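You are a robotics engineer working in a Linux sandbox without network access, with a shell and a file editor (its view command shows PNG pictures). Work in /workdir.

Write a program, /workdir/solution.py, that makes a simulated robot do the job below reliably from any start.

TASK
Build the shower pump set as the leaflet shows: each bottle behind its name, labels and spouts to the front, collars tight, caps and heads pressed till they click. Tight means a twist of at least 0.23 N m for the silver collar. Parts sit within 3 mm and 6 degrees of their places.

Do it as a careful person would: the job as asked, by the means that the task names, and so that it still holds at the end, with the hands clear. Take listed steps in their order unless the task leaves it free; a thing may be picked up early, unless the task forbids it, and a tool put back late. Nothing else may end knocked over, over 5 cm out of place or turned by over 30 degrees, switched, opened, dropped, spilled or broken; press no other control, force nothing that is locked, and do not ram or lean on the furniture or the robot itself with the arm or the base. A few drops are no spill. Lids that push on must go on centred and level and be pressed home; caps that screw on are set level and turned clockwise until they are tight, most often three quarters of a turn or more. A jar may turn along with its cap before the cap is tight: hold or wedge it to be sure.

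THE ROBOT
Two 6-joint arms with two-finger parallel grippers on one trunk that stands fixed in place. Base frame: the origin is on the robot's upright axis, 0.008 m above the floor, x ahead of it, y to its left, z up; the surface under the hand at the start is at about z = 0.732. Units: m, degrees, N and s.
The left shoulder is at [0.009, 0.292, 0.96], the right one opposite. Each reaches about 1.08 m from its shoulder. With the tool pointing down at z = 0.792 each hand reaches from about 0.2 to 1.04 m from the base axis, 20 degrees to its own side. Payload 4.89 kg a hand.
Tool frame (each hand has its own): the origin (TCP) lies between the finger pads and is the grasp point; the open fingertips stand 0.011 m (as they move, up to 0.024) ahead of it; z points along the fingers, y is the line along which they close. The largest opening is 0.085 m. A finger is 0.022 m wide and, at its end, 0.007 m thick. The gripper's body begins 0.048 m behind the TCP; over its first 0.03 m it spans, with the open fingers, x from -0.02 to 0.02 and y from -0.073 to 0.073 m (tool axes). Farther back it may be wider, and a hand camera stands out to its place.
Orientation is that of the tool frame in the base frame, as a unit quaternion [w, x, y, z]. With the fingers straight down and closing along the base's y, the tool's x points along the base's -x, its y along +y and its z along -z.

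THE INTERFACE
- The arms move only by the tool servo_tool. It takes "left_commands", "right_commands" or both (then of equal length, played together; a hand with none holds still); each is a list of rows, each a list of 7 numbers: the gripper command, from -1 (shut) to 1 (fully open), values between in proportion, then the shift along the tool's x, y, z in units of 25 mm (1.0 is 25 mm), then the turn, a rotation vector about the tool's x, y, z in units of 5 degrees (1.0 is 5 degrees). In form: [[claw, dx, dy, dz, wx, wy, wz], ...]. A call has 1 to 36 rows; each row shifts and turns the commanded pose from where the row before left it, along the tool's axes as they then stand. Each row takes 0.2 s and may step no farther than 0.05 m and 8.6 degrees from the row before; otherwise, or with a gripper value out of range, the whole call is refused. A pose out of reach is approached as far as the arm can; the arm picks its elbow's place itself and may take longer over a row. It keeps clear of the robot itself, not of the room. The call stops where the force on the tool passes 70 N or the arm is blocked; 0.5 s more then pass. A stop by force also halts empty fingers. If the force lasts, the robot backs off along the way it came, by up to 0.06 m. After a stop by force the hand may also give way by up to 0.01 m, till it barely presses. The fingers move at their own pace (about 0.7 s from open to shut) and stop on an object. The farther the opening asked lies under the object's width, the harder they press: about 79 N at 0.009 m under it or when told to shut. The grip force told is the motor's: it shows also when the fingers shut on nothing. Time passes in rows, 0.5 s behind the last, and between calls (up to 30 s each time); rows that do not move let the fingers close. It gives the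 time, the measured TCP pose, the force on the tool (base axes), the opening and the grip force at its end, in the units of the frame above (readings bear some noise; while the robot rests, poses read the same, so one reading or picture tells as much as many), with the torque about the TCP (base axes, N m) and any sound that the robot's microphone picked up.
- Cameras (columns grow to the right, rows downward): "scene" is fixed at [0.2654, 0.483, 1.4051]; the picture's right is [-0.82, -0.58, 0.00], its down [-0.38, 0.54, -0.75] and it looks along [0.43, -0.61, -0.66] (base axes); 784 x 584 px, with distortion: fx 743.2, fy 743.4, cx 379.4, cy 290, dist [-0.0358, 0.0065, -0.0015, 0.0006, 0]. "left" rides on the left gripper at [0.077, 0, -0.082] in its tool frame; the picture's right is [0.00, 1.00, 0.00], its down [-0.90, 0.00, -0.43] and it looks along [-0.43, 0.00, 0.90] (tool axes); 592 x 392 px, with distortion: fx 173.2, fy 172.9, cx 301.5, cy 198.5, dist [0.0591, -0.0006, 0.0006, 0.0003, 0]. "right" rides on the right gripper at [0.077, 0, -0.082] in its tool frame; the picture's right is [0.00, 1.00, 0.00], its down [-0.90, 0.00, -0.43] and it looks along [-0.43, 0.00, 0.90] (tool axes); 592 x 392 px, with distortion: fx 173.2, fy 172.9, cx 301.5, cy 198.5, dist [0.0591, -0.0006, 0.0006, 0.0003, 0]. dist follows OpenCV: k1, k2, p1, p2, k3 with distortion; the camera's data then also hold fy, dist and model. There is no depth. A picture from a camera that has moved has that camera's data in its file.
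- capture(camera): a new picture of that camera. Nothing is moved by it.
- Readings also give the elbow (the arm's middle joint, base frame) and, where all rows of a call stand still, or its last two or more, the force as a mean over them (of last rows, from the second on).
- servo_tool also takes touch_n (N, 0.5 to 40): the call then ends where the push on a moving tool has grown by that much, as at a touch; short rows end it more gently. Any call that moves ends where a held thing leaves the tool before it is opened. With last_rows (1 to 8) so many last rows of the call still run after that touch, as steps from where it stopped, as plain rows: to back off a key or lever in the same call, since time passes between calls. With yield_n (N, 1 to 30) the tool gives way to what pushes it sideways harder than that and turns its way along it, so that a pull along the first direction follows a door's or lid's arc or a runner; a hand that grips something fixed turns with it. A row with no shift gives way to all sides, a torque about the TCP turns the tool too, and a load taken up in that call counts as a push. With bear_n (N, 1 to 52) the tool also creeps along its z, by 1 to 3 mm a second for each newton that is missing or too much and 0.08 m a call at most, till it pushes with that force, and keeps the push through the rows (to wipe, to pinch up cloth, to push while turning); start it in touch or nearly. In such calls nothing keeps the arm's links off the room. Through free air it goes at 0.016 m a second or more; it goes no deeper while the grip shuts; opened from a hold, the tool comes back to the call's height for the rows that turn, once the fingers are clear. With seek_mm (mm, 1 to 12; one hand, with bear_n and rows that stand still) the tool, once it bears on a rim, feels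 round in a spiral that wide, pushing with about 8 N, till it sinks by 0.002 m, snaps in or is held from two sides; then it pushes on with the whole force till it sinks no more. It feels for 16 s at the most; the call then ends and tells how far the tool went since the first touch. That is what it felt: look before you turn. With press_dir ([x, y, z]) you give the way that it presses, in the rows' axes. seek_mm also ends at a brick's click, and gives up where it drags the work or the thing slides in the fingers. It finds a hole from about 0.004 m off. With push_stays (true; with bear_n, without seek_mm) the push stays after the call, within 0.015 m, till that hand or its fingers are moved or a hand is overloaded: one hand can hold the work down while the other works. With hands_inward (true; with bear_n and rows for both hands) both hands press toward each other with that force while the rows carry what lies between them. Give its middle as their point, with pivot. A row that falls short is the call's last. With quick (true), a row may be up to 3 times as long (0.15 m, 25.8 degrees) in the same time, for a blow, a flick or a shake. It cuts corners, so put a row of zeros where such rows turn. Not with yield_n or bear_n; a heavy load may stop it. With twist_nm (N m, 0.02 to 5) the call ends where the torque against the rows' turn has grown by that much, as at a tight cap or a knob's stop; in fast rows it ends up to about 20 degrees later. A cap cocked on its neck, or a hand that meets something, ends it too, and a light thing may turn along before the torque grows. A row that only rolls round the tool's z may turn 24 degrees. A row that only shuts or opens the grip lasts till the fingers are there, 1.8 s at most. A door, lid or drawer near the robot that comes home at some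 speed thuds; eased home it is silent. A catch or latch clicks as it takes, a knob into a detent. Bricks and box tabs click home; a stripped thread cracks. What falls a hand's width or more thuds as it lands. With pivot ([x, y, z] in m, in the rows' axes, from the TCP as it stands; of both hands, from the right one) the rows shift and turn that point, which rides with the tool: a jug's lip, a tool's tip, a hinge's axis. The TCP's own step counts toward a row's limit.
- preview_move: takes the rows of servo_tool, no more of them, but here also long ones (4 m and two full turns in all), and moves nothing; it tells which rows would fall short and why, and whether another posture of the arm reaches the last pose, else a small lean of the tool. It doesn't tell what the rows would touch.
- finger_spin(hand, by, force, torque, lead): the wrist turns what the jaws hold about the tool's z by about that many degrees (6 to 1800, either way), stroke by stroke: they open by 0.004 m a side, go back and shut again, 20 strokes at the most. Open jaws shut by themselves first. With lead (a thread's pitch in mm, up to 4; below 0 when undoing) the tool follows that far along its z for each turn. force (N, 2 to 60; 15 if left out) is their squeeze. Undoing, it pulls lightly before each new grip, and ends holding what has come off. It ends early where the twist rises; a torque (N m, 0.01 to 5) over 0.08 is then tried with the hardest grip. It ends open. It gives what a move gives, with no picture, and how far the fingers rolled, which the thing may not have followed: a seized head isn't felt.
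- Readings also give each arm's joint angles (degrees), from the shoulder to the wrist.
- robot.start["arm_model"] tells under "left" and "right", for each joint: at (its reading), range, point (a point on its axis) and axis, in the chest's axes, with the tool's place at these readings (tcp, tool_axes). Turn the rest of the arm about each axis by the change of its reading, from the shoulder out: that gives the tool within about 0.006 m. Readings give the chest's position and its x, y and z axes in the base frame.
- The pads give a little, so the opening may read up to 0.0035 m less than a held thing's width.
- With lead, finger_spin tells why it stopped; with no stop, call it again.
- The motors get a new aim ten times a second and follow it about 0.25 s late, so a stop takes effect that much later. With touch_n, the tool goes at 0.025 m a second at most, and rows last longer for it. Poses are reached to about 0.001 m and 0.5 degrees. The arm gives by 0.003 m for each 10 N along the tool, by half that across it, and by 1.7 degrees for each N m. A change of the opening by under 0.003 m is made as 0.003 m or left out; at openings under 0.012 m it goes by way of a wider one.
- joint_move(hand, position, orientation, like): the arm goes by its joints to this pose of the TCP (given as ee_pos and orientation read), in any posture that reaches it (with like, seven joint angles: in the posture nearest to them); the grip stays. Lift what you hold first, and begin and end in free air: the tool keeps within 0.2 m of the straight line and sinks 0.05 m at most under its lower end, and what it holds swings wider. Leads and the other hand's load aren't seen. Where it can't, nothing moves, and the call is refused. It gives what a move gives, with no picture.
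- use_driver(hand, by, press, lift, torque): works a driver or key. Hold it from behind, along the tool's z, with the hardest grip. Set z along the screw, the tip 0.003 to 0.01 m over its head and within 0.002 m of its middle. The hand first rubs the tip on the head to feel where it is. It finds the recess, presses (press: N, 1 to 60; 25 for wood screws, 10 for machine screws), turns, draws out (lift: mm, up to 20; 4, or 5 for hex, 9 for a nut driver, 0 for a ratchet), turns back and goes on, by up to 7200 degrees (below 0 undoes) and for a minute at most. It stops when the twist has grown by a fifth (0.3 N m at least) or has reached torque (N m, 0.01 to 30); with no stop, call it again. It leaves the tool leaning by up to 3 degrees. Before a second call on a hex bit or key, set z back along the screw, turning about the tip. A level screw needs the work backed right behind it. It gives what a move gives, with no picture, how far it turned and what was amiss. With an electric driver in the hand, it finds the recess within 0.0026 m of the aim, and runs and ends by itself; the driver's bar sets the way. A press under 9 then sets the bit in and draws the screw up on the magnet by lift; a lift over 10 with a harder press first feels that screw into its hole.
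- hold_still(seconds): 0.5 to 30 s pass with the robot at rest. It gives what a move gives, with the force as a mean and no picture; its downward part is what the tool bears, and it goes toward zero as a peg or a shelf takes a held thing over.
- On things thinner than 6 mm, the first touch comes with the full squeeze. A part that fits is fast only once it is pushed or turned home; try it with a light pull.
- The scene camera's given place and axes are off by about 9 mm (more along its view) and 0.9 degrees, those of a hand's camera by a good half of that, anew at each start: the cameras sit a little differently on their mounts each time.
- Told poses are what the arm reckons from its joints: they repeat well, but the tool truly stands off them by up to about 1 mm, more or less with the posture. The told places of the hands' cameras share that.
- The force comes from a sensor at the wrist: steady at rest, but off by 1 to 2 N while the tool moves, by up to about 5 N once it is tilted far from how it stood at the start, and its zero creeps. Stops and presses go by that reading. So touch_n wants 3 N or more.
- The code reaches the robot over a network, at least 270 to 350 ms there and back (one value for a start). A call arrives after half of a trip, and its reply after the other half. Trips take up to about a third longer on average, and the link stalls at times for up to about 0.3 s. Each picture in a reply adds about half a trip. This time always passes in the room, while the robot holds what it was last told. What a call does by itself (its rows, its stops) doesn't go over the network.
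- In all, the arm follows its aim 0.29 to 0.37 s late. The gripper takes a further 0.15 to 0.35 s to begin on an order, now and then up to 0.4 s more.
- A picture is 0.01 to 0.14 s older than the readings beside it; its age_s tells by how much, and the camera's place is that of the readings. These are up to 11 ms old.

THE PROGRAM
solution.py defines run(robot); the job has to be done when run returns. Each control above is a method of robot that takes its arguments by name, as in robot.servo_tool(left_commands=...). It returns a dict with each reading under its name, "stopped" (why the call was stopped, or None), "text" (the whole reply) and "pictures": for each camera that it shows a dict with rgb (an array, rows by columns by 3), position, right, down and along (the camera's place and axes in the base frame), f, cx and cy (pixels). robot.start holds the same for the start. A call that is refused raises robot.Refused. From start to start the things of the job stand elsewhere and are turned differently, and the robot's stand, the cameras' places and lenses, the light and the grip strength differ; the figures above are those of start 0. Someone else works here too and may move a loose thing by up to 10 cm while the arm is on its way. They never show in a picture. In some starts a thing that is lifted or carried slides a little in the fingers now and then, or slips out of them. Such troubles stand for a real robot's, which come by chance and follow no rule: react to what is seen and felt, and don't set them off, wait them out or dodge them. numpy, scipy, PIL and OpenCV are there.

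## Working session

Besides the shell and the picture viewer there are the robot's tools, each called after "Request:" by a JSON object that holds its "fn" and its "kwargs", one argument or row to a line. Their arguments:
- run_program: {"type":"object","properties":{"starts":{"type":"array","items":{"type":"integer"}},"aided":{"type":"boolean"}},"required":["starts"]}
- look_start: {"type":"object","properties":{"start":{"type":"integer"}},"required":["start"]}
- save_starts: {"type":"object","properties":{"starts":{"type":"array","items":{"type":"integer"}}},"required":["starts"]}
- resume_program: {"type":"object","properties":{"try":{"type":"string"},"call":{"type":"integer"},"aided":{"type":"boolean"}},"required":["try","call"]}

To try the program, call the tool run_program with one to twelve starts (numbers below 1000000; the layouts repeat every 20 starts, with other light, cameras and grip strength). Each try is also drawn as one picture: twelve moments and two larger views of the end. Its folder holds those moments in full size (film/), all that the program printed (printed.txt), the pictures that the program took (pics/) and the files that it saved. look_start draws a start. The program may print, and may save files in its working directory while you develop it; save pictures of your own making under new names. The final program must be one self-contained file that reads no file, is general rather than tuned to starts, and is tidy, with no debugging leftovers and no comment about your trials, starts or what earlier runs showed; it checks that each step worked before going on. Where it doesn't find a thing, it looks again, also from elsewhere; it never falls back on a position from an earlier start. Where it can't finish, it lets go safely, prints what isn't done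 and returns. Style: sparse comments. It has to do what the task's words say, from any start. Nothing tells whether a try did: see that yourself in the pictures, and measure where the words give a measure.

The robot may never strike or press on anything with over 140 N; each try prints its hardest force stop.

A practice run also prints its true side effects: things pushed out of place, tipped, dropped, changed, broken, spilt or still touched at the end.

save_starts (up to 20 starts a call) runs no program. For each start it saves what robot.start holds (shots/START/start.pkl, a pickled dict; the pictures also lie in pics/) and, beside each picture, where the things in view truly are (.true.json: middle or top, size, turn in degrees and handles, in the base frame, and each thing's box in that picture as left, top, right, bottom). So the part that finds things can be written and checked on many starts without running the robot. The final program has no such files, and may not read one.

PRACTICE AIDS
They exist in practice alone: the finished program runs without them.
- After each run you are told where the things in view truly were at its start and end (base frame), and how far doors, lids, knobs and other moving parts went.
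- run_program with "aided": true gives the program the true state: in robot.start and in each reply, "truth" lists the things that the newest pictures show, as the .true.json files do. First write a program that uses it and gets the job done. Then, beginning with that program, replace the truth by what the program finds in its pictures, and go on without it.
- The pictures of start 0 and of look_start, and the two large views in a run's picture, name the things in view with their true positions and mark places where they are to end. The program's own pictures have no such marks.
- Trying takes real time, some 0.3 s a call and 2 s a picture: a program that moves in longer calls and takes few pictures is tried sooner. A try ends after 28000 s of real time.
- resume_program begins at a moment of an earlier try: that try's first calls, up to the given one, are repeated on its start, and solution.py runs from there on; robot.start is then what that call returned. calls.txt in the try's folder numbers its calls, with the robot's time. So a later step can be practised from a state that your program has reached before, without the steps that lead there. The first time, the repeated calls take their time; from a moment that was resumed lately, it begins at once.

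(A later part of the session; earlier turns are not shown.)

View /workdir/pics/m.png

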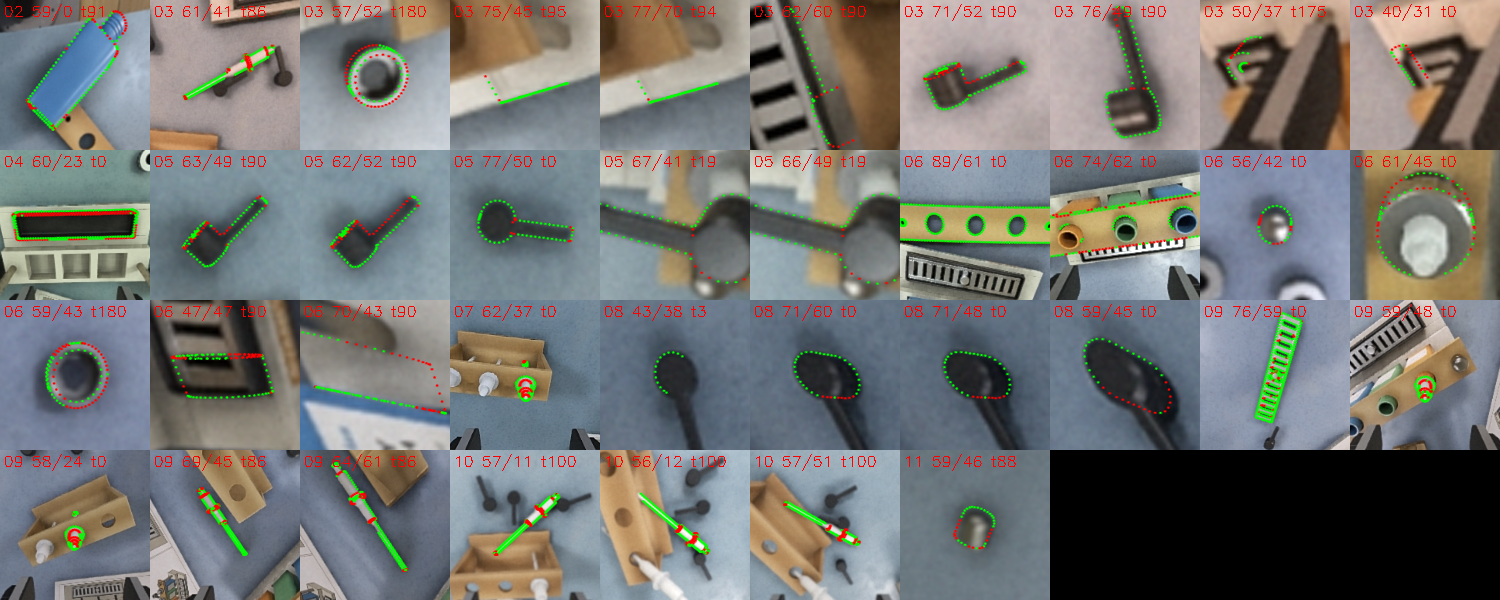

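```bash
cd /workdir && wc -l src/*.py && cat src/a_shapes.py src/b_vision.py
```

```text
  238 src/a_shapes.py
  382 src/b_vision.py
  148 src/c_arm.py
  202 src/d_plan.py
  672 src/e_job.py
 1642 total
"""Builds the shower pump set: finds the parts with the hand cameras and fits them in the leaflet's order."""
import collections
import contextlib
import copy
import functools
import itertools

import cv2
import numpy as np
from scipy import fft, ndimage
from scipy.spatial import ConvexHull
from scipy.spatial.transform import Rotation

MM = 0.001
X, Y, UP = np.eye(3)
SIDES = {'left': 1, 'right': -1}
QUARTERS = range(0, 360, 90)


def turn(degrees, axis=UP):
    return Rotation.from_rotvec(np.radians(degrees) * np.asarray(axis, float)).as_matrix()


def unit(v):
    return v / np.maximum(np.linalg.norm(v, axis=-1, keepdims=True), 1e-12)


def wrap(degrees):
    return (degrees + 180) % 360 - 180


def heading(v):
    return np.degrees(np.arctan2(v[1], v[0]))


def ranked(entries):
    return sorted(entries, key=lambda entry: -entry[0])


class Pose:
    def __init__(self, p=(0, 0, 0), R=np.eye(3)):
        self.p, self.R = np.array(p, float), R

    def __matmul__(self, other):
        return Pose(self.p + self.R @ other.p, self.R @ other.R)

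    def inverse(self):
        return Pose(-self.p @ self.R, self.R.T)

    def to_world(self, points):
        return points @ self.R.T + self.p

    def to_local(self, points):
        return (points - self.p) @ self.R

    def shifted(self, by):
        return Pose(self.p + by, self.R)

    def raised(self, by):
        return self.shifted(by * UP)

    def nudged(self, twist):
        return self @ Pose(twist[:3], Rotation.from_rotvec(twist[3:]).as_matrix())

    @property
    def yaw(self):
        return heading(self.R[:, 0])

    @property
    def tilt(self):
        return np.degrees(np.arccos(np.clip(self.R[2, 2], -1, 1)))


# Shapes, in mm for a set of nominal size. The front of every part is its -y side.

def oblong(half_x, half_y, z, corner=0.0, x=0.0, y=0.0):
    n = 6 if corner else 1
    angle = (np.arange(4 * n) + 0.5) * np.pi / (2 * n)
    way = np.c_[np.cos(angle), np.sin(angle)]
    flat = np.sign(way) * [half_x - corner, half_y - corner] + way * corner / np.cos(angle[0]) + [x, y]
    return np.c_[flat, np.full(4 * n, z)]


def circle(radius, z, x=0.0, y=0.0):
    return oblong(radius, radius, z, radius, x, y)


def block(half_x, half_y, bottom, top, **place):
    return np.r_[oblong(half_x, half_y, bottom, **place), oblong(half_x, half_y, top, **place)]


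def lathe(*profile, **place):
    return np.vstack([circle(radius, z, **place) for radius, z in profile])


def front_patch(half_x, bottom, top, y, x=0.0):
    return oblong(half_x, (top - bottom) / 2, y, x=x, y=(top + bottom) / 2)[:, [0, 2, 1]]


class Shape:
    """Convex pieces and outlines drawn on their faces, sampled as edge points."""

    def __init__(self, pieces, outlines=(), spacing=2.5):
        self.pieces = [piece * MM for piece in pieces]
        self.corners = np.vstack(self.pieces)
        self.planes, edges = [], []
        for piece in self.pieces:
            hull = ConvexHull(piece)
            self.planes.append(np.unique(hull.equations.round(6), axis=0))
            normals = hull.equations[:, :3]
            for face, k in np.ndindex(hull.neighbors.shape):
                other = hull.neighbors[face, k]
                bend = normals[face] @ normals[other]
                if face < other and bend < 0.9999:
                    edges.append((*piece[np.delete(hull.simplices[face], k)], normals[face], normals[other], bend < 0.6))
        for line in outlines:
            normal = unit(np.cross(line[1] - line[0], line[2] - line[1]))
            edges += [(a * MM, b * MM, normal, normal, True) for a, b in zip(line, np.roll(line, -1, axis=0))]
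        rows = []
        for a, b, left, right, sharp in edges:
            length = np.linalg.norm(b - a)
            n = max(1, round(length / (spacing * MM)))
            rows += [(*a + (b - a) * (i + 0.5) / n, *(b - a) / n, *left, *right, sharp) for i in range(n)]
        rows = np.array(rows)
        self.points, self.steps, self.left, self.right = np.hsplit(rows[:, :12], 4)
        self.sharp = rows[:, 12] > 0
        self.middle = (self.corners.min(0) + self.corners.max(0)) / 2
        self.core = self.middle + (self.points[::5] - self.middle) * 0.85


SLOT_X, POST_X, RACK_X = (-62, 0, 62), (-110, 110), (-45, 0, 45)
ROW_Y, RECESS_Y, RACK_TOP = 34, -36, 125.5
LABEL, ABOVE_LABEL = front_patch(18, 29, 82, -23.8), front_patch(16, 86, 96, -23.8)
NAME_TAGS = [front_patch(27, 3, 12, -66.1, x) for x in SLOT_X]
SHAPES = {
    'stand': Shape([block(125, 34, 0, 18, y=-32), block(125, 32, 0, 36, y=ROW_Y)]
                   + [lathe((5.8, 36), (5.8, 113.5), x=x, y=ROW_Y) for x in POST_X]
                   + [lathe((3.5, 113.5), (3.5, 134), x=x, y=ROW_Y) for x in POST_X],
                   [oblong(25, 25, 36, x=x, y=ROW_Y) for x in SLOT_X], 4),
    'tray': Shape([block(94.8, 20.9, 0, 16.3, corner=4)], [oblong(92.3, 18.4, 16.3, 2)], 4),
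    'grate': Shape([block(90.6, 16.4, 2, 7), lathe((6.8, 7), (6.8, 23.5))],
                   [oblong(3.2, 11.6, 7, x=14.47 * (k - 5.5)) for k in range(12)], 4),
    'bottle': Shape([np.r_[block(23.7, 23.7, 0, 97, corner=6.7), oblong(22, 22, 99, 5)], lathe((11.7, 99), (11.7, 123.5))],
                    [circle(9.4, 123.5), LABEL], 4),
    'plate': Shape([block(125, 23, 0, 10)], [circle(13.3, 10, x) for x in SLOT_X] + [circle(4.4, 10, x) for x in POST_X], 4),
    'cap': Shape([lathe((9.3, 0), (9.3, 16), (8, 18.5), (3.5, 20.5))], [circle(3.6, 0)[::-1]]),
    'pump': Shape([lathe((11.5, 0), (11.5, 2.7)), lathe((7, 2.7), (7, 28)), lathe((3.6, 28), (3.6, 38)),
                   lathe((6, -28), (6, 0)), lathe((2.7, -109), (2.7, -28))]),
    'collar': Shape([lathe((15.8, 0), (15.6, 15.6))], [circle(7.4, 15.6), circle(12.7, 0)[::-1]]),
    'head': Shape([lathe((10.8, 0), (10.8, 18), (8.8, 20)),
                   np.r_[block(3.8, 18, 14.5, 18.2, y=-27.8), block(2.8, 18, 13.5, 19.2, y=-27)]], [circle(3.7, 0)[::-1]]),
    'rack': Shape([block(75, 20, 118, RACK_TOP), block(75, 39, 0, 10)] + [block(4, 20, 10, 118, x=x) for x in (-71, 71)], spacing=5),
    'leaflet': Shape([np.r_[block(195, 85, 0, 5, y=85), block(195, 10, 0, 255, y=155)]], spacing=20),
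    'edge': Shape([block(195, 0.3, 0, 1)], spacing=4),
}
SYMMETRY = dict(stand=360, head=360, tray=180, grate=180, plate=180, rack=180, edge=180, bottle=90, cap=0, pump=0, collar=0)
# The heights at which a part that has fallen may lie, and its ways of lying.
LEDGES = (0, 10, 21, 36, 124)
RESTS = {
    'grate': [turn(123, X)],
    'bottle': [turn(90, X)],
    'cap': [turn(88, X), turn(180, X)],
    'pump': [turn(85.5, X), turn(100, X)],
    'collar': [turn(90, X), turn(180, X)],
    'head': [turn(9, X) @ turn(90, Y), turn(9, X) @ turn(-90, Y), turn(180, Y)],
}


class Thing:
    def __init__(self, kind, pose, scale):
        self.kind, self.shape, self.pose, self.scale = kind, SHAPES[kind], pose, scale
        self.colour, self.patches = None, collections.defaultdict(list)
        self.lost, self.fallen, self.grip = False, False, 0

    def to_world(self, points):
        return self.pose.to_world(np.asarray(points) * self.scale)

    def to_local(self, points):
        return self.pose.to_local(points) / self.scale

    @property
    def corners(self):
        return self.to_world(self.shape.corners)

    @property
    def middle(self):
        return self.to_world(self.shape.middle)

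    @property
    def shows_turn(self):
        return self.fallen or SYMMETRY[self.kind] > 0

    def resting(self, position, R, z):
        """The pose in which its middle is over a position and its lowest point at a height."""
        middle, low = R @ self.shape.middle * self.scale, (self.shape.corners @ R[2]).min() * self.scale
        return Pose([*(position - middle)[:2], z - low], R)

    def edges(self, eye):
        """Points on the contours and creases that face the eye, and the steps between them."""
        shape = self.shape
        sight = self.to_local(eye) - shape.points
        left, right = (sight * shape.left).sum(1) > 0, (sight * shape.right).sum(1) > 0
        shown = np.where(shape.sharp, left | right, left ^ right)
        return self.to_world(shape.points[shown]), shape.steps[shown] @ self.pose.R.T * self.scale

    def contains(self, points):
        local = self.to_local(points)
        return np.any([(local @ planes[:, :3].T + planes[:, 3]).max(1) < 0 for planes in self.shape.planes], axis=0)

    def share_in(self, other):
        return np.linalg.norm(self.pose.p - other.pose.p) < 0.3 and other.contains(self.to_world(self.shape.core)).mean()

    def overlaps(self, other):
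        return self.share_in(other) > 0.25 if self.lost else self.share_in(other) + other.share_in(self) > 0

    def hides(self, points, eye, margin):
        start, end = self.to_local(points), self.to_local(eye)
        hidden = np.zeros(len(points), bool)
        way = unit(start - end)
        for piece, planes in zip(self.shape.pieces, self.shape.planes):
            middle = piece.mean(0) - end
            radius = np.linalg.norm(np.ptp(piece, axis=0)) * 0.6 + margin
            near = np.flatnonzero(middle @ middle - (way @ middle) ** 2 < radius ** 2)
            if len(near):
                a = start[near] @ planes[:, :3].T + planes[:, 3] - margin
                b = planes[:, :3] @ end + planes[:, 3] - margin
                cut = a / (a - b + 1e-12)
                enter, leave = np.where(a > b, cut, 0).max(1), np.where(a > b, 1, cut).min(1)
                hidden[near] |= np.maximum(enter, 0) < np.minimum(leave, 1)
        return hidden


def place(group, pose):
    """Moves a group of things as one, so that the first has this pose."""
    change = pose @ group[0].pose.inverse()
    for thing in group:
        thing.pose = change @ thing.pose
        thing.pose.R = Rotation.from_matrix(thing.pose.R).as_matrix()


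def fingertip(gap):
    """How far the fingertips stand ahead of the TCP."""
    return -0.03315 + np.sqrt(0.05715 ** 2 - (gap / 2 - 0.0058) ** 2)


def hand_boxes(gap):
    """The hand as boxes (x0, x1, y0, y1, z0, z1) in tool axes, each mirrored in y."""
    pad, tip = gap / 2 / MM, fingertip(gap) / MM
    elbow = 62 + pad / 4
    boxes = [(-11.5, 11.5, pad, pad + 7.5, tip - 38, tip), (-7.5, 7.5, pad + 7, pad + 14, tip - 38, tip - 6),
             (-16, 16, pad - 2, pad + 24, -48, tip - 38), (-19.5, 19.5, pad - 8, pad + 13, -55, tip - 42),
             (-11, 11, 0, 44, -107, -48), (-14, 14, 20, (pad + 28 + elbow) / 2, -60, tip - 54),
             (-14, 14, 20, elbow + 1, -97, -52), (-19.5, 19.5, 0, 44, -107, -48), (-39, 39, 0, 39, -200, -107),
             (-57, -30, 0, 25, -125, -86), (39, 105, 0, 15, -130, -78), (-65, 65, 0, 65, -300, -182)]
    return np.array(boxes) * MM


# Seeing

class View:
    """A hand camera's picture. `mount` corrects the told camera pose and is shared by that camera's views."""

    def __init__(self, picture, mount, tool, gap):
        self.rgb, self.mount, self.tool, self.gap = np.asarray(picture['rgb']), mount, tool, gap
        u, _, vt = np.linalg.svd(np.array([picture['right'], picture['down'], picture['along']]).T)
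        self.told = Pose(picture['position'], u @ vt)
        self.focal = np.array([picture['f'], picture.get('fy', picture['f'])])
        self.centre = np.array([picture['cx'], picture['cy']]) - 0.5
        self.dist = np.array(picture.get('dist', np.zeros(5)), float)

    @property
    def camera(self):
        return self.told.nudged(self.mount)

    def project(self, points):
        q = self.camera.to_local(points)
        depth = np.maximum(q[..., 2], 1e-4)
        x, y = q[..., 0] / depth, q[..., 1] / depth
        r2 = x * x + y * y
        k1, k2, p1, p2, k3 = self.dist
        grow = r2 * (k1 + r2 * (k2 + r2 * k3))
        bend = np.stack([x * grow + 2 * p1 * x * y + p2 * (r2 + 2 * x * x),
                         y * grow + 2 * p2 * x * y + p1 * (r2 + 2 * y * y)], -1)
        return (np.stack([x, y], -1) + bend * (r2 < 7)[..., None]) * self.focal + self.centre

    def open_area(self):
        """1 where the hand doesn't block the picture."""
        mask = np.zeros(self.rgb.shape[:2], np.uint8)
        mask[2:-2, 2:-2] = 1
        for box, side in itertools.product(hand_boxes(self.gap)[:7], (1, -1)):
            inner = box[2] and max(box[2], min(self.gap / 2, 13 * MM))
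            corners = np.array(list(itertools.product(box[0:2], (inner * side, box[3] * side), box[4:6])))
            pixels = np.clip(self.project(self.tool.to_world(corners)), -3000, 3000)
            cv2.fillConvexPoly(mask, cv2.convexHull(pixels.round().astype(np.int32)), 0)
        return cv2.erode(mask, np.ones((5, 5), np.uint8)).astype(np.float32)

    def slopes(self):
        smooth = cv2.GaussianBlur(self.rgb.astype(np.float32), (0, 0), 0.6)
        return [cv2.Scharr(smooth, -1, dx, 1 - dx, scale=1 / 32) for dx in (1, 0)]


def sample(image, pixels):
    return cv2.remap(image, pixels.astype(np.float32), None, cv2.INTER_LINEAR)


class Match:
    """Edge points of a model in one view, and the picture's edges along each point's normal."""
    OFFSETS = np.arange(-12, 12.1, 0.5)

    def __init__(self, view, points, steps):
        self.points, self.pull, self.weight = points, np.zeros((0, 3)), np.zeros(0)
        self.peaks, self.trust, self.hits = np.zeros((0, 5)), np.zeros((0, 5)), 0.0
        if not len(points):
            return
        pixels = view.project(points)
        rates = np.stack([view.project(points + 1e-5 * axis) - pixels for axis in np.eye(3)], 1) / 1e-5
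        along = np.einsum('nk,nkj->nj', steps, rates)
        normal = unit(along[:, ::-1] * [1, -1])
        self.pull = np.einsum('nkj,nj->nk', rates, normal)
        self.weight = np.minimum(np.linalg.norm(along, axis=1) / 4, 1)
        spots = pixels[:, None] + self.OFFSETS[:, None] * normal[:, None]
        gx, gy = (sum(sample(slope, spots + k * along[:, None]) for k in (-0.35, 0, 0.35)) / 3 for slope in view.slopes)
        nx, ny = normal.T[:, :, None, None]
        across, aside = np.linalg.norm(gx * nx + gy * ny, axis=2), np.linalg.norm(gx * ny - gy * nx, axis=2)
        before, here, after = across[:, :-2], across[:, 1:-1], across[:, 2:]
        strength = np.maximum(here - 1.5 * aside[:, 1:-1], 0) * (here > before) * (here >= after)
        place = self.OFFSETS[1:-1] + 0.25 * np.clip((after - before) / np.maximum(2 * here - before - after, 1e-6), -1, 1)
        best = np.argsort(-strength, axis=1)[:, :5]
        self.peaks, strength = np.take_along_axis(place, best, 1), np.take_along_axis(strength, best, 1)
        clear = strength ** 2 / (strength ** 2 + 25)
        self.trust = clear * np.sqrt(strength / (strength[:, :1] + 1e-6))
        rival = np.minimum(*((strength * (side * self.peaks < 1.5)).max(1, keepdims=True) for side in (1, -1)))
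        standing = clear * np.sqrt(np.minimum(strength / (rival + 1e-6), 1))
        self.hits = self.weight @ (standing * np.exp(-0.5 * self.peaks ** 2)).max(1)

    def rates(self, frame):
        """Pixels moved along each normal for each unit of a twist in that frame."""
        return np.c_[self.pull @ frame.R, np.cross(self.points - frame.p, self.pull) @ frame.R]


def visible(points, thing, view, others):
    shown, eye = sample(view.open_area, view.project(points)[None])[0] > 0.99, view.camera.p
    for other in others:
        if shown.any() and (thing.kind, other.kind) != ('grate', 'tray'):
            shown[shown] = ~other.hides(points[shown], eye, -0.3 * MM if other is thing else MM)
    return shown


def match(thing, view, others):
    points, steps = thing.edges(view.camera.p)
    shown = visible(points, thing, view, {thing, *others})
    return Match(view, points[shown], steps[shown])


def clarity(matches):
    """The share of the edge points that lie on edges."""
    return sum(m.hits for m in matches) / max(sum(m.weight.sum() for m in matches), 10)


def settle(matches, rates, so_far, search):
    """The step, in units of the prior's spread, that best lays the edge points on edges."""
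    peaks, trust, weight = (np.concatenate([getattr(m, key) for m in matches]) for key in ('peaks', 'trust', 'weight'))

    def closeness(step, blur):
        return trust * np.exp(-0.5 * ((peaks - (rates @ step)[:, None]) / blur) ** 2)

    def merit(step, blur):
        return weight @ closeness(step, blur).max(1) - (0.3 + 0.01 * weight.sum()) * ((so_far + step) ** 2).sum()

    def descend(step):
        for blur in (2, 1.6, 1.3, 1, 0.8, 0.7, 0.6, 0.6)[0 if search else 3:]:
            share = closeness(step, blur)
            share *= (weight / (share.sum(1) + 0.1))[:, None]
            step = np.linalg.solve(rates.T * share.sum(1) @ rates + 0.5 * np.eye(len(step)),
                                   rates.T @ (share * peaks).sum(1) - 0.5 * so_far)
        return step

    guesses = np.random.default_rng(0).normal(size=(search, len(so_far)))
    starts = [0 * so_far] + sorted(guesses, key=lambda step: -merit(step, 1.5))[:4]
    return max(map(descend, starts), key=lambda step: merit(step, 0.8))


def spread(x=0.0, y=0.0, z=0.0, roll=0.0, pitch=0.0, yaw=0.0):
    return np.r_[np.array([x, y, z]) * MM, np.radians([roll, pitch, yaw])]


def fit(group, views, others, slack, frame=None):
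    """Lays a rigid group onto its edges in the views; returns their clarity and the first thing's pose."""
    others, group = [thing for thing in others if thing not in group], [copy.copy(thing) for thing in group]
    frame, total = frame or group[0].pose, np.zeros(6)
    for search in (200, 0):
        matches = [match(thing, view, others + group) for thing in group for view in views]
        if sum(m.weight.sum() for m in matches) < 3:
            return 0.0, group[0].pose
        step = settle(matches, np.vstack([m.rates(frame) for m in matches]) * slack, total, search)
        total += step
        place(group, frame.nudged(step * slack) @ frame.inverse() @ group[0].pose)
        frame = frame.nudged(step * slack)
    return clarity(matches), group[0].pose


HAND_OUTLINE = MM * np.array([
    [(4, 42.6, 11.1), (-8, 42.6, 10.9)], [(-10.9, 42.5, 6), (-11.1, 42.5, -22)],
    [(6.5, 66.1, -32.6), (6.5, 61.9, -31)], [(12.2, 73.1, -40.7), (12.1, 71.4, -55.1)],
    [(9.7, 14, -48), (9.7, 8.3, -48)], [(9.7, 6, -48.5), (9.7, 1.2, -49.8)]])


def fit_mount(views, slack):
    """Corrects a camera's mount until the open hand's outline lies where its pictures show it."""
    view = copy.copy(views[0])
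    vars(view).pop('slopes', None)
    told = [v.tool.inverse() @ v.told for v in views]
    view.told = Pose(np.mean([t.p for t in told], 0), Rotation.from_matrix([t.R for t in told]).mean().as_matrix())
    view.rgb = np.mean([v.rgb for v in views], 0)
    lines = np.r_[HAND_OUTLINE, HAND_OUTLINE * [1, -1, 1]]
    points = np.linspace(lines[:, 0], lines[:, 1], 10).reshape(-1, 3)
    steps = np.tile((lines[:, 1] - lines[:, 0]) / 10, (10, 1))
    if not view.mount.any():
        slope = np.hypot(*view.slopes).sum(2) / (view.rgb.sum(2) + 60)
        shifts = np.mgrid[-21:22:1.75, -21:22:1.75, -35:36:1.75].reshape(3, -1).T * MM
        pixels = view.project(points - (shifts @ view.told.R.T)[:, None])
        by_side = np.sqrt(sample(cv2.GaussianBlur(slope, (0, 0), 2), pixels)).reshape(len(shifts), 10, 2, -1).mean(1)
        view.mount[:3] = shifts[(by_side.min(1) @ (2, 2, 1, 1, 0.5, 0.5)).argmax()]
    total = np.zeros(6)
    for search in (1, 0, 0):
        found = Match(view, points, steps)
        found.weight[:] = 10
        step = settle([found], -found.rates(view.camera) * slack, total, search)
        total += step
        view.mount += step * slack


def calibrate(things, views, table):
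    """Fits the things, their common size, the table's height and the camera mounts together; returns that height."""
    mounts = list({id(view.mount): view.mount for view in views}.values())
    slack = np.array([spread(5, 5, yaw=5)] * len(things) + [spread(0.05, 0.05, 0.05, 0.3, 0.3, 0.3)] * len(mounts))
    slack = np.r_[slack.ravel(), 0.03, 0.005]
    for search in (1, 0, 0):
        matches, rates = [], []
        for view, thing in itertools.product(views, things):
            found = match(thing, view, things)
            own, camera = found.rates(thing.pose), -found.rates(view.camera)
            growth = (found.pull * (found.points - [*thing.pose.p[:2], table])).sum(1)
            rates.append(np.column_stack([own * (t is thing) for t in things] + [camera * (m is view.mount) for m in mounts]
                                         + [growth, found.pull[:, 2]]))
            matches.append(found)
        *twists, growth, rise = settle(matches, np.vstack(rates) * slack, 0 * slack, search) * slack
        twists = np.reshape(twists, (-1, 6))
        for thing, twist in zip(things, twists):
            thing.pose = thing.pose.nudged(twist).raised(rise + growth * (thing.pose.p[2] - table))
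            thing.scale *= 1 + growth
        for mount, twist in zip(mounts, twists[len(things):]):
            mount += twist
        table += rise
    return table


class Overhead:
    """The edges of several views laid onto level planes over an area (x0, x1, y0, y1)."""
    STEP = 2 * MM

    def __init__(self, views, area):
        self.views, self.origin, self.levels = views, np.array(area[::2]), {}
        self.size = [fft.next_fast_len(int(np.ptp(span) / self.STEP)) for span in (area[:2], area[2:])]
        self.xy = self.origin + np.dstack(np.indices(self.size)) * self.STEP

    def pictures(self, z):
        coarse = cv2.resize(np.dstack([self.xy, np.full(self.size, z)]), [n // 3 for n in self.size[::-1]])
        for view in self.views:
            sight = view.camera.p - coarse
            detail = sight[..., 2] ** 2 / np.linalg.norm(sight, axis=2) ** 4
            maps = cv2.resize(np.dstack([view.project(coarse), detail]).astype(np.float32), self.size[::-1])
            yield sample(view.rgb, maps[..., :2]).astype(np.float32), sample(view.open_area, maps[..., :2]) * maps[..., 2]

    def edges(self, z):
        """Edge strength, with twice the edge normal's angle as its phase."""
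        total, weights = 0, 0.3
        for flat, weight in self.pictures(z):
            gx, gy = (cv2.Sobel(flat, -1, dy, 1 - dy, scale=1 / 8) for dy in (0, 1))
            edge = ((gx + 1j * gy) ** 2).sum(2)
            total, weights = total + weight * edge / (abs(edge) + 60), weights + weight
        return total / weights

    def spectrum(self, z):
        key = round(z / (2 * MM))
        if key not in self.levels:
            self.levels[key] = fft.fft2(ndimage.gaussian_filter(self.edges(key * 2 * MM), 0.7))
        return self.levels[key]

    def search(self, thing, count):
        """The best places and turns for a thing that keeps its height and its lean."""
        points, steps = thing.edges(thing.pose.p + 100 * UP)
        flat = (points[:, :2] - thing.pose.p[:2]) @ [1, 1j] / self.STEP
        along = steps[:, :2] @ [1, 1j]
        share = abs(along) / abs(along).sum()
        level = np.round((points[:, 2].max() - points[:, 2]) / (8 * MM))
        groups = [level == k for k in set(level) if share[level == k].sum() > 0.12]
        period = SYMMETRY[thing.kind] if thing.pose.tilt % 180 < 1 else 360
        best, best_yaw = np.full(self.size, -1.0), np.zeros(self.size)
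        for yaw in np.arange(0, period + 0.1, min(120 / abs(flat).max(), 8)):
            spin, total = np.exp(1j * np.radians(yaw)), 0
            for group in groups:
                template, spots = np.zeros(self.size, np.complex64), np.round(flat[group] * spin)
                np.add.at(template, (spots.real.astype(int), spots.imag.astype(int)),
                          -share[group] * np.exp(2j * np.angle(along[group] * spin)))
                total = total + self.spectrum(points[group, 2].mean()) * fft.fft2(template).conj()
            score = fft.ifft2(total).real
            best_yaw[score > best] = yaw
            best = np.maximum(best, score)
        peaks = best == ndimage.maximum_filter(best, 9)
        return [(score, Pose([*xy, thing.pose.p[2]], turn(yaw) @ thing.pose.R)) for score, xy, yaw in
                ranked(zip(best[peaks], self.xy[peaks], best_yaw[peaks]))[:count]]


def sightings(group, overhead, others, count, possible=lambda thing: True):
    """Likely poses of a group that keeps its height and lean, best first, each with its clarity."""
    group, found = [copy.copy(thing) for thing in group], []
    top = [thing for thing in group if thing is group[0] or SYMMETRY[thing.kind] == 180][-1]
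    offsets = [Pose(R=turn(yaw)) @ top.pose.inverse() @ group[0].pose for yaw in ([0] if top is group[0] else [0, 180])]
    for (score, pose), offset in itertools.product(overhead.search(top, 400), offsets):
        place(group, pose @ offset)
        if len(found) < count * len(offsets) and possible(group[0]) and not any(group[0].overlaps(other) for other in others):
            shown, pose = fit(group, overhead.views, others, spread(2, 2, yaw=3), Pose(pose.p))
            found.append((shown + score, shown, pose))
    return [entry[1:] for entry in ranked(found)]


def landings(group, views, others, levels, area, perches):
    """Where a group may have come to lie, in any of its ways, best first, each with its clarity."""
    group, overhead = [copy.copy(thing) for thing in group], Overhead(views, area)
    thing, clutter, found = group[0], Clutter(others, levels[0]), []

    def possible(twin):
        return clutter.depths(cloud([twin]))[0] > -6 * MM and alike(colour_of(twin, views, others), twin.colour)

    def loosened(shown, pose):
        place(group, pose)
        for _ in range(3):
            free = fit(group, views, others, spread(2, 2, 3, 4, 4, 2), Pose(thing.middle))
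            place(group, free[1])
        return ranked([(shown, pose), (free[0] - 0.08, free[1])])[0]

    for z, R in itertools.product(levels, [turn(0)] * (thing.kind != 'pump') + RESTS.get(thing.kind, [])):
        place(group, thing.resting(thing.pose.p, R, z))
        found += sightings(group, overhead, others, 4 if z == levels[0] else 2, possible)
    found = ranked(found)[:6]
    for pose in perches:
        place(group, pose)
        if alike(colour_of(thing, views, others), thing.colour):
            found.append(fit(group, views, others, spread(1, 1, yaw=4 * thing.shows_turn)))
    return ranked(loosened(*entry) for entry in ranked(found)[:9])


def straight_edge(views, area, z, scales):
    """The longest clear edge in an area, as a pose that faces the robot and a scale."""
    overhead = Overhead(views, area)
    (_, pose), scale = max(((overhead.search(Thing('edge', Pose(z * UP), scale), 1)[0], scale) for scale in scales),
                           key=lambda entry: entry[0][0] * entry[1] ** 0.6)
    return Pose(pose.p, turn(pose.yaw % 180 - 180)), scale


def hue(colour):
    return colour - colour.mean()


def warmth(colour):
    return colour[0] - colour[2]


def alike(colour, known):
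    return colour is not None and abs((colour - known).mean()) < 0.7 and (
        np.linalg.norm(hue(colour - known)) < 0.13 + 0.3 * np.linalg.norm(hue(known)))


def colours_at(points, view):
    return np.log(sample(view.rgb, view.project(points)[None])[0] + 5.0)


def colour_of(thing, views, others):
    """A thing's log colour, or None if no view shows it."""
    points, seen = thing.to_world(thing.shape.core), []
    for view in views:
        seen.extend(colours_at(points, view)[visible(points, thing, view, set(others) - {thing})])
    return np.median(seen, axis=0) if seen else None


def hues(thing, patch, view, others):
    """The hue of a patch on a thing, in a list that is empty if the view doesn't show it."""
    inner = patch.mean(0) + (patch - patch.mean(0)) * 0.7
    points = thing.to_world(MM * np.linspace(np.linspace(*inner[:2], 7), np.linspace(*inner[:1:-1], 7), 5).reshape(-1, 3))
    outward = thing.pose.R @ unit(np.cross(patch[1] - patch[0], patch[2] - patch[1]))
    if unit(view.camera.p - points.mean(0)) @ outward < 0.25:
        return []
    shown = visible(points, thing, view, others)
    return [hue(np.median(colours_at(points, view)[shown], axis=0))] if shown.mean() > 0.4 else []


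def note_patches(things, view):
    """Keeps how warm the hue of each name on the stand is, and how pale each side of a bottle."""
    for thing in things:
        if thing.kind == 'stand':
            for slot, tag in enumerate(NAME_TAGS):
                thing.patches[slot] += map(warmth, hues(thing, tag, view, things))
        if thing.kind == 'bottle' and not thing.lost:
            for yaw in QUARTERS:
                for label, body in zip(*(hues(thing, patch @ turn(yaw), view, things) for patch in (LABEL, ABOVE_LABEL))):
                    if alike(body, hue(thing.colour)):
                        thing.patches[yaw].append(1 - label @ body / (body @ body))


def forget_label(thing):
    if thing.kind == 'bottle':
        thing.patches = collections.defaultdict(list)


def label_turn(bottle):
    """The turn that brings the label to the front: the palest side, or one not yet seen if none is pale."""
    return max(QUARTERS, key=lambda yaw: np.median(bottle.patches[yaw] or 0.4))
```

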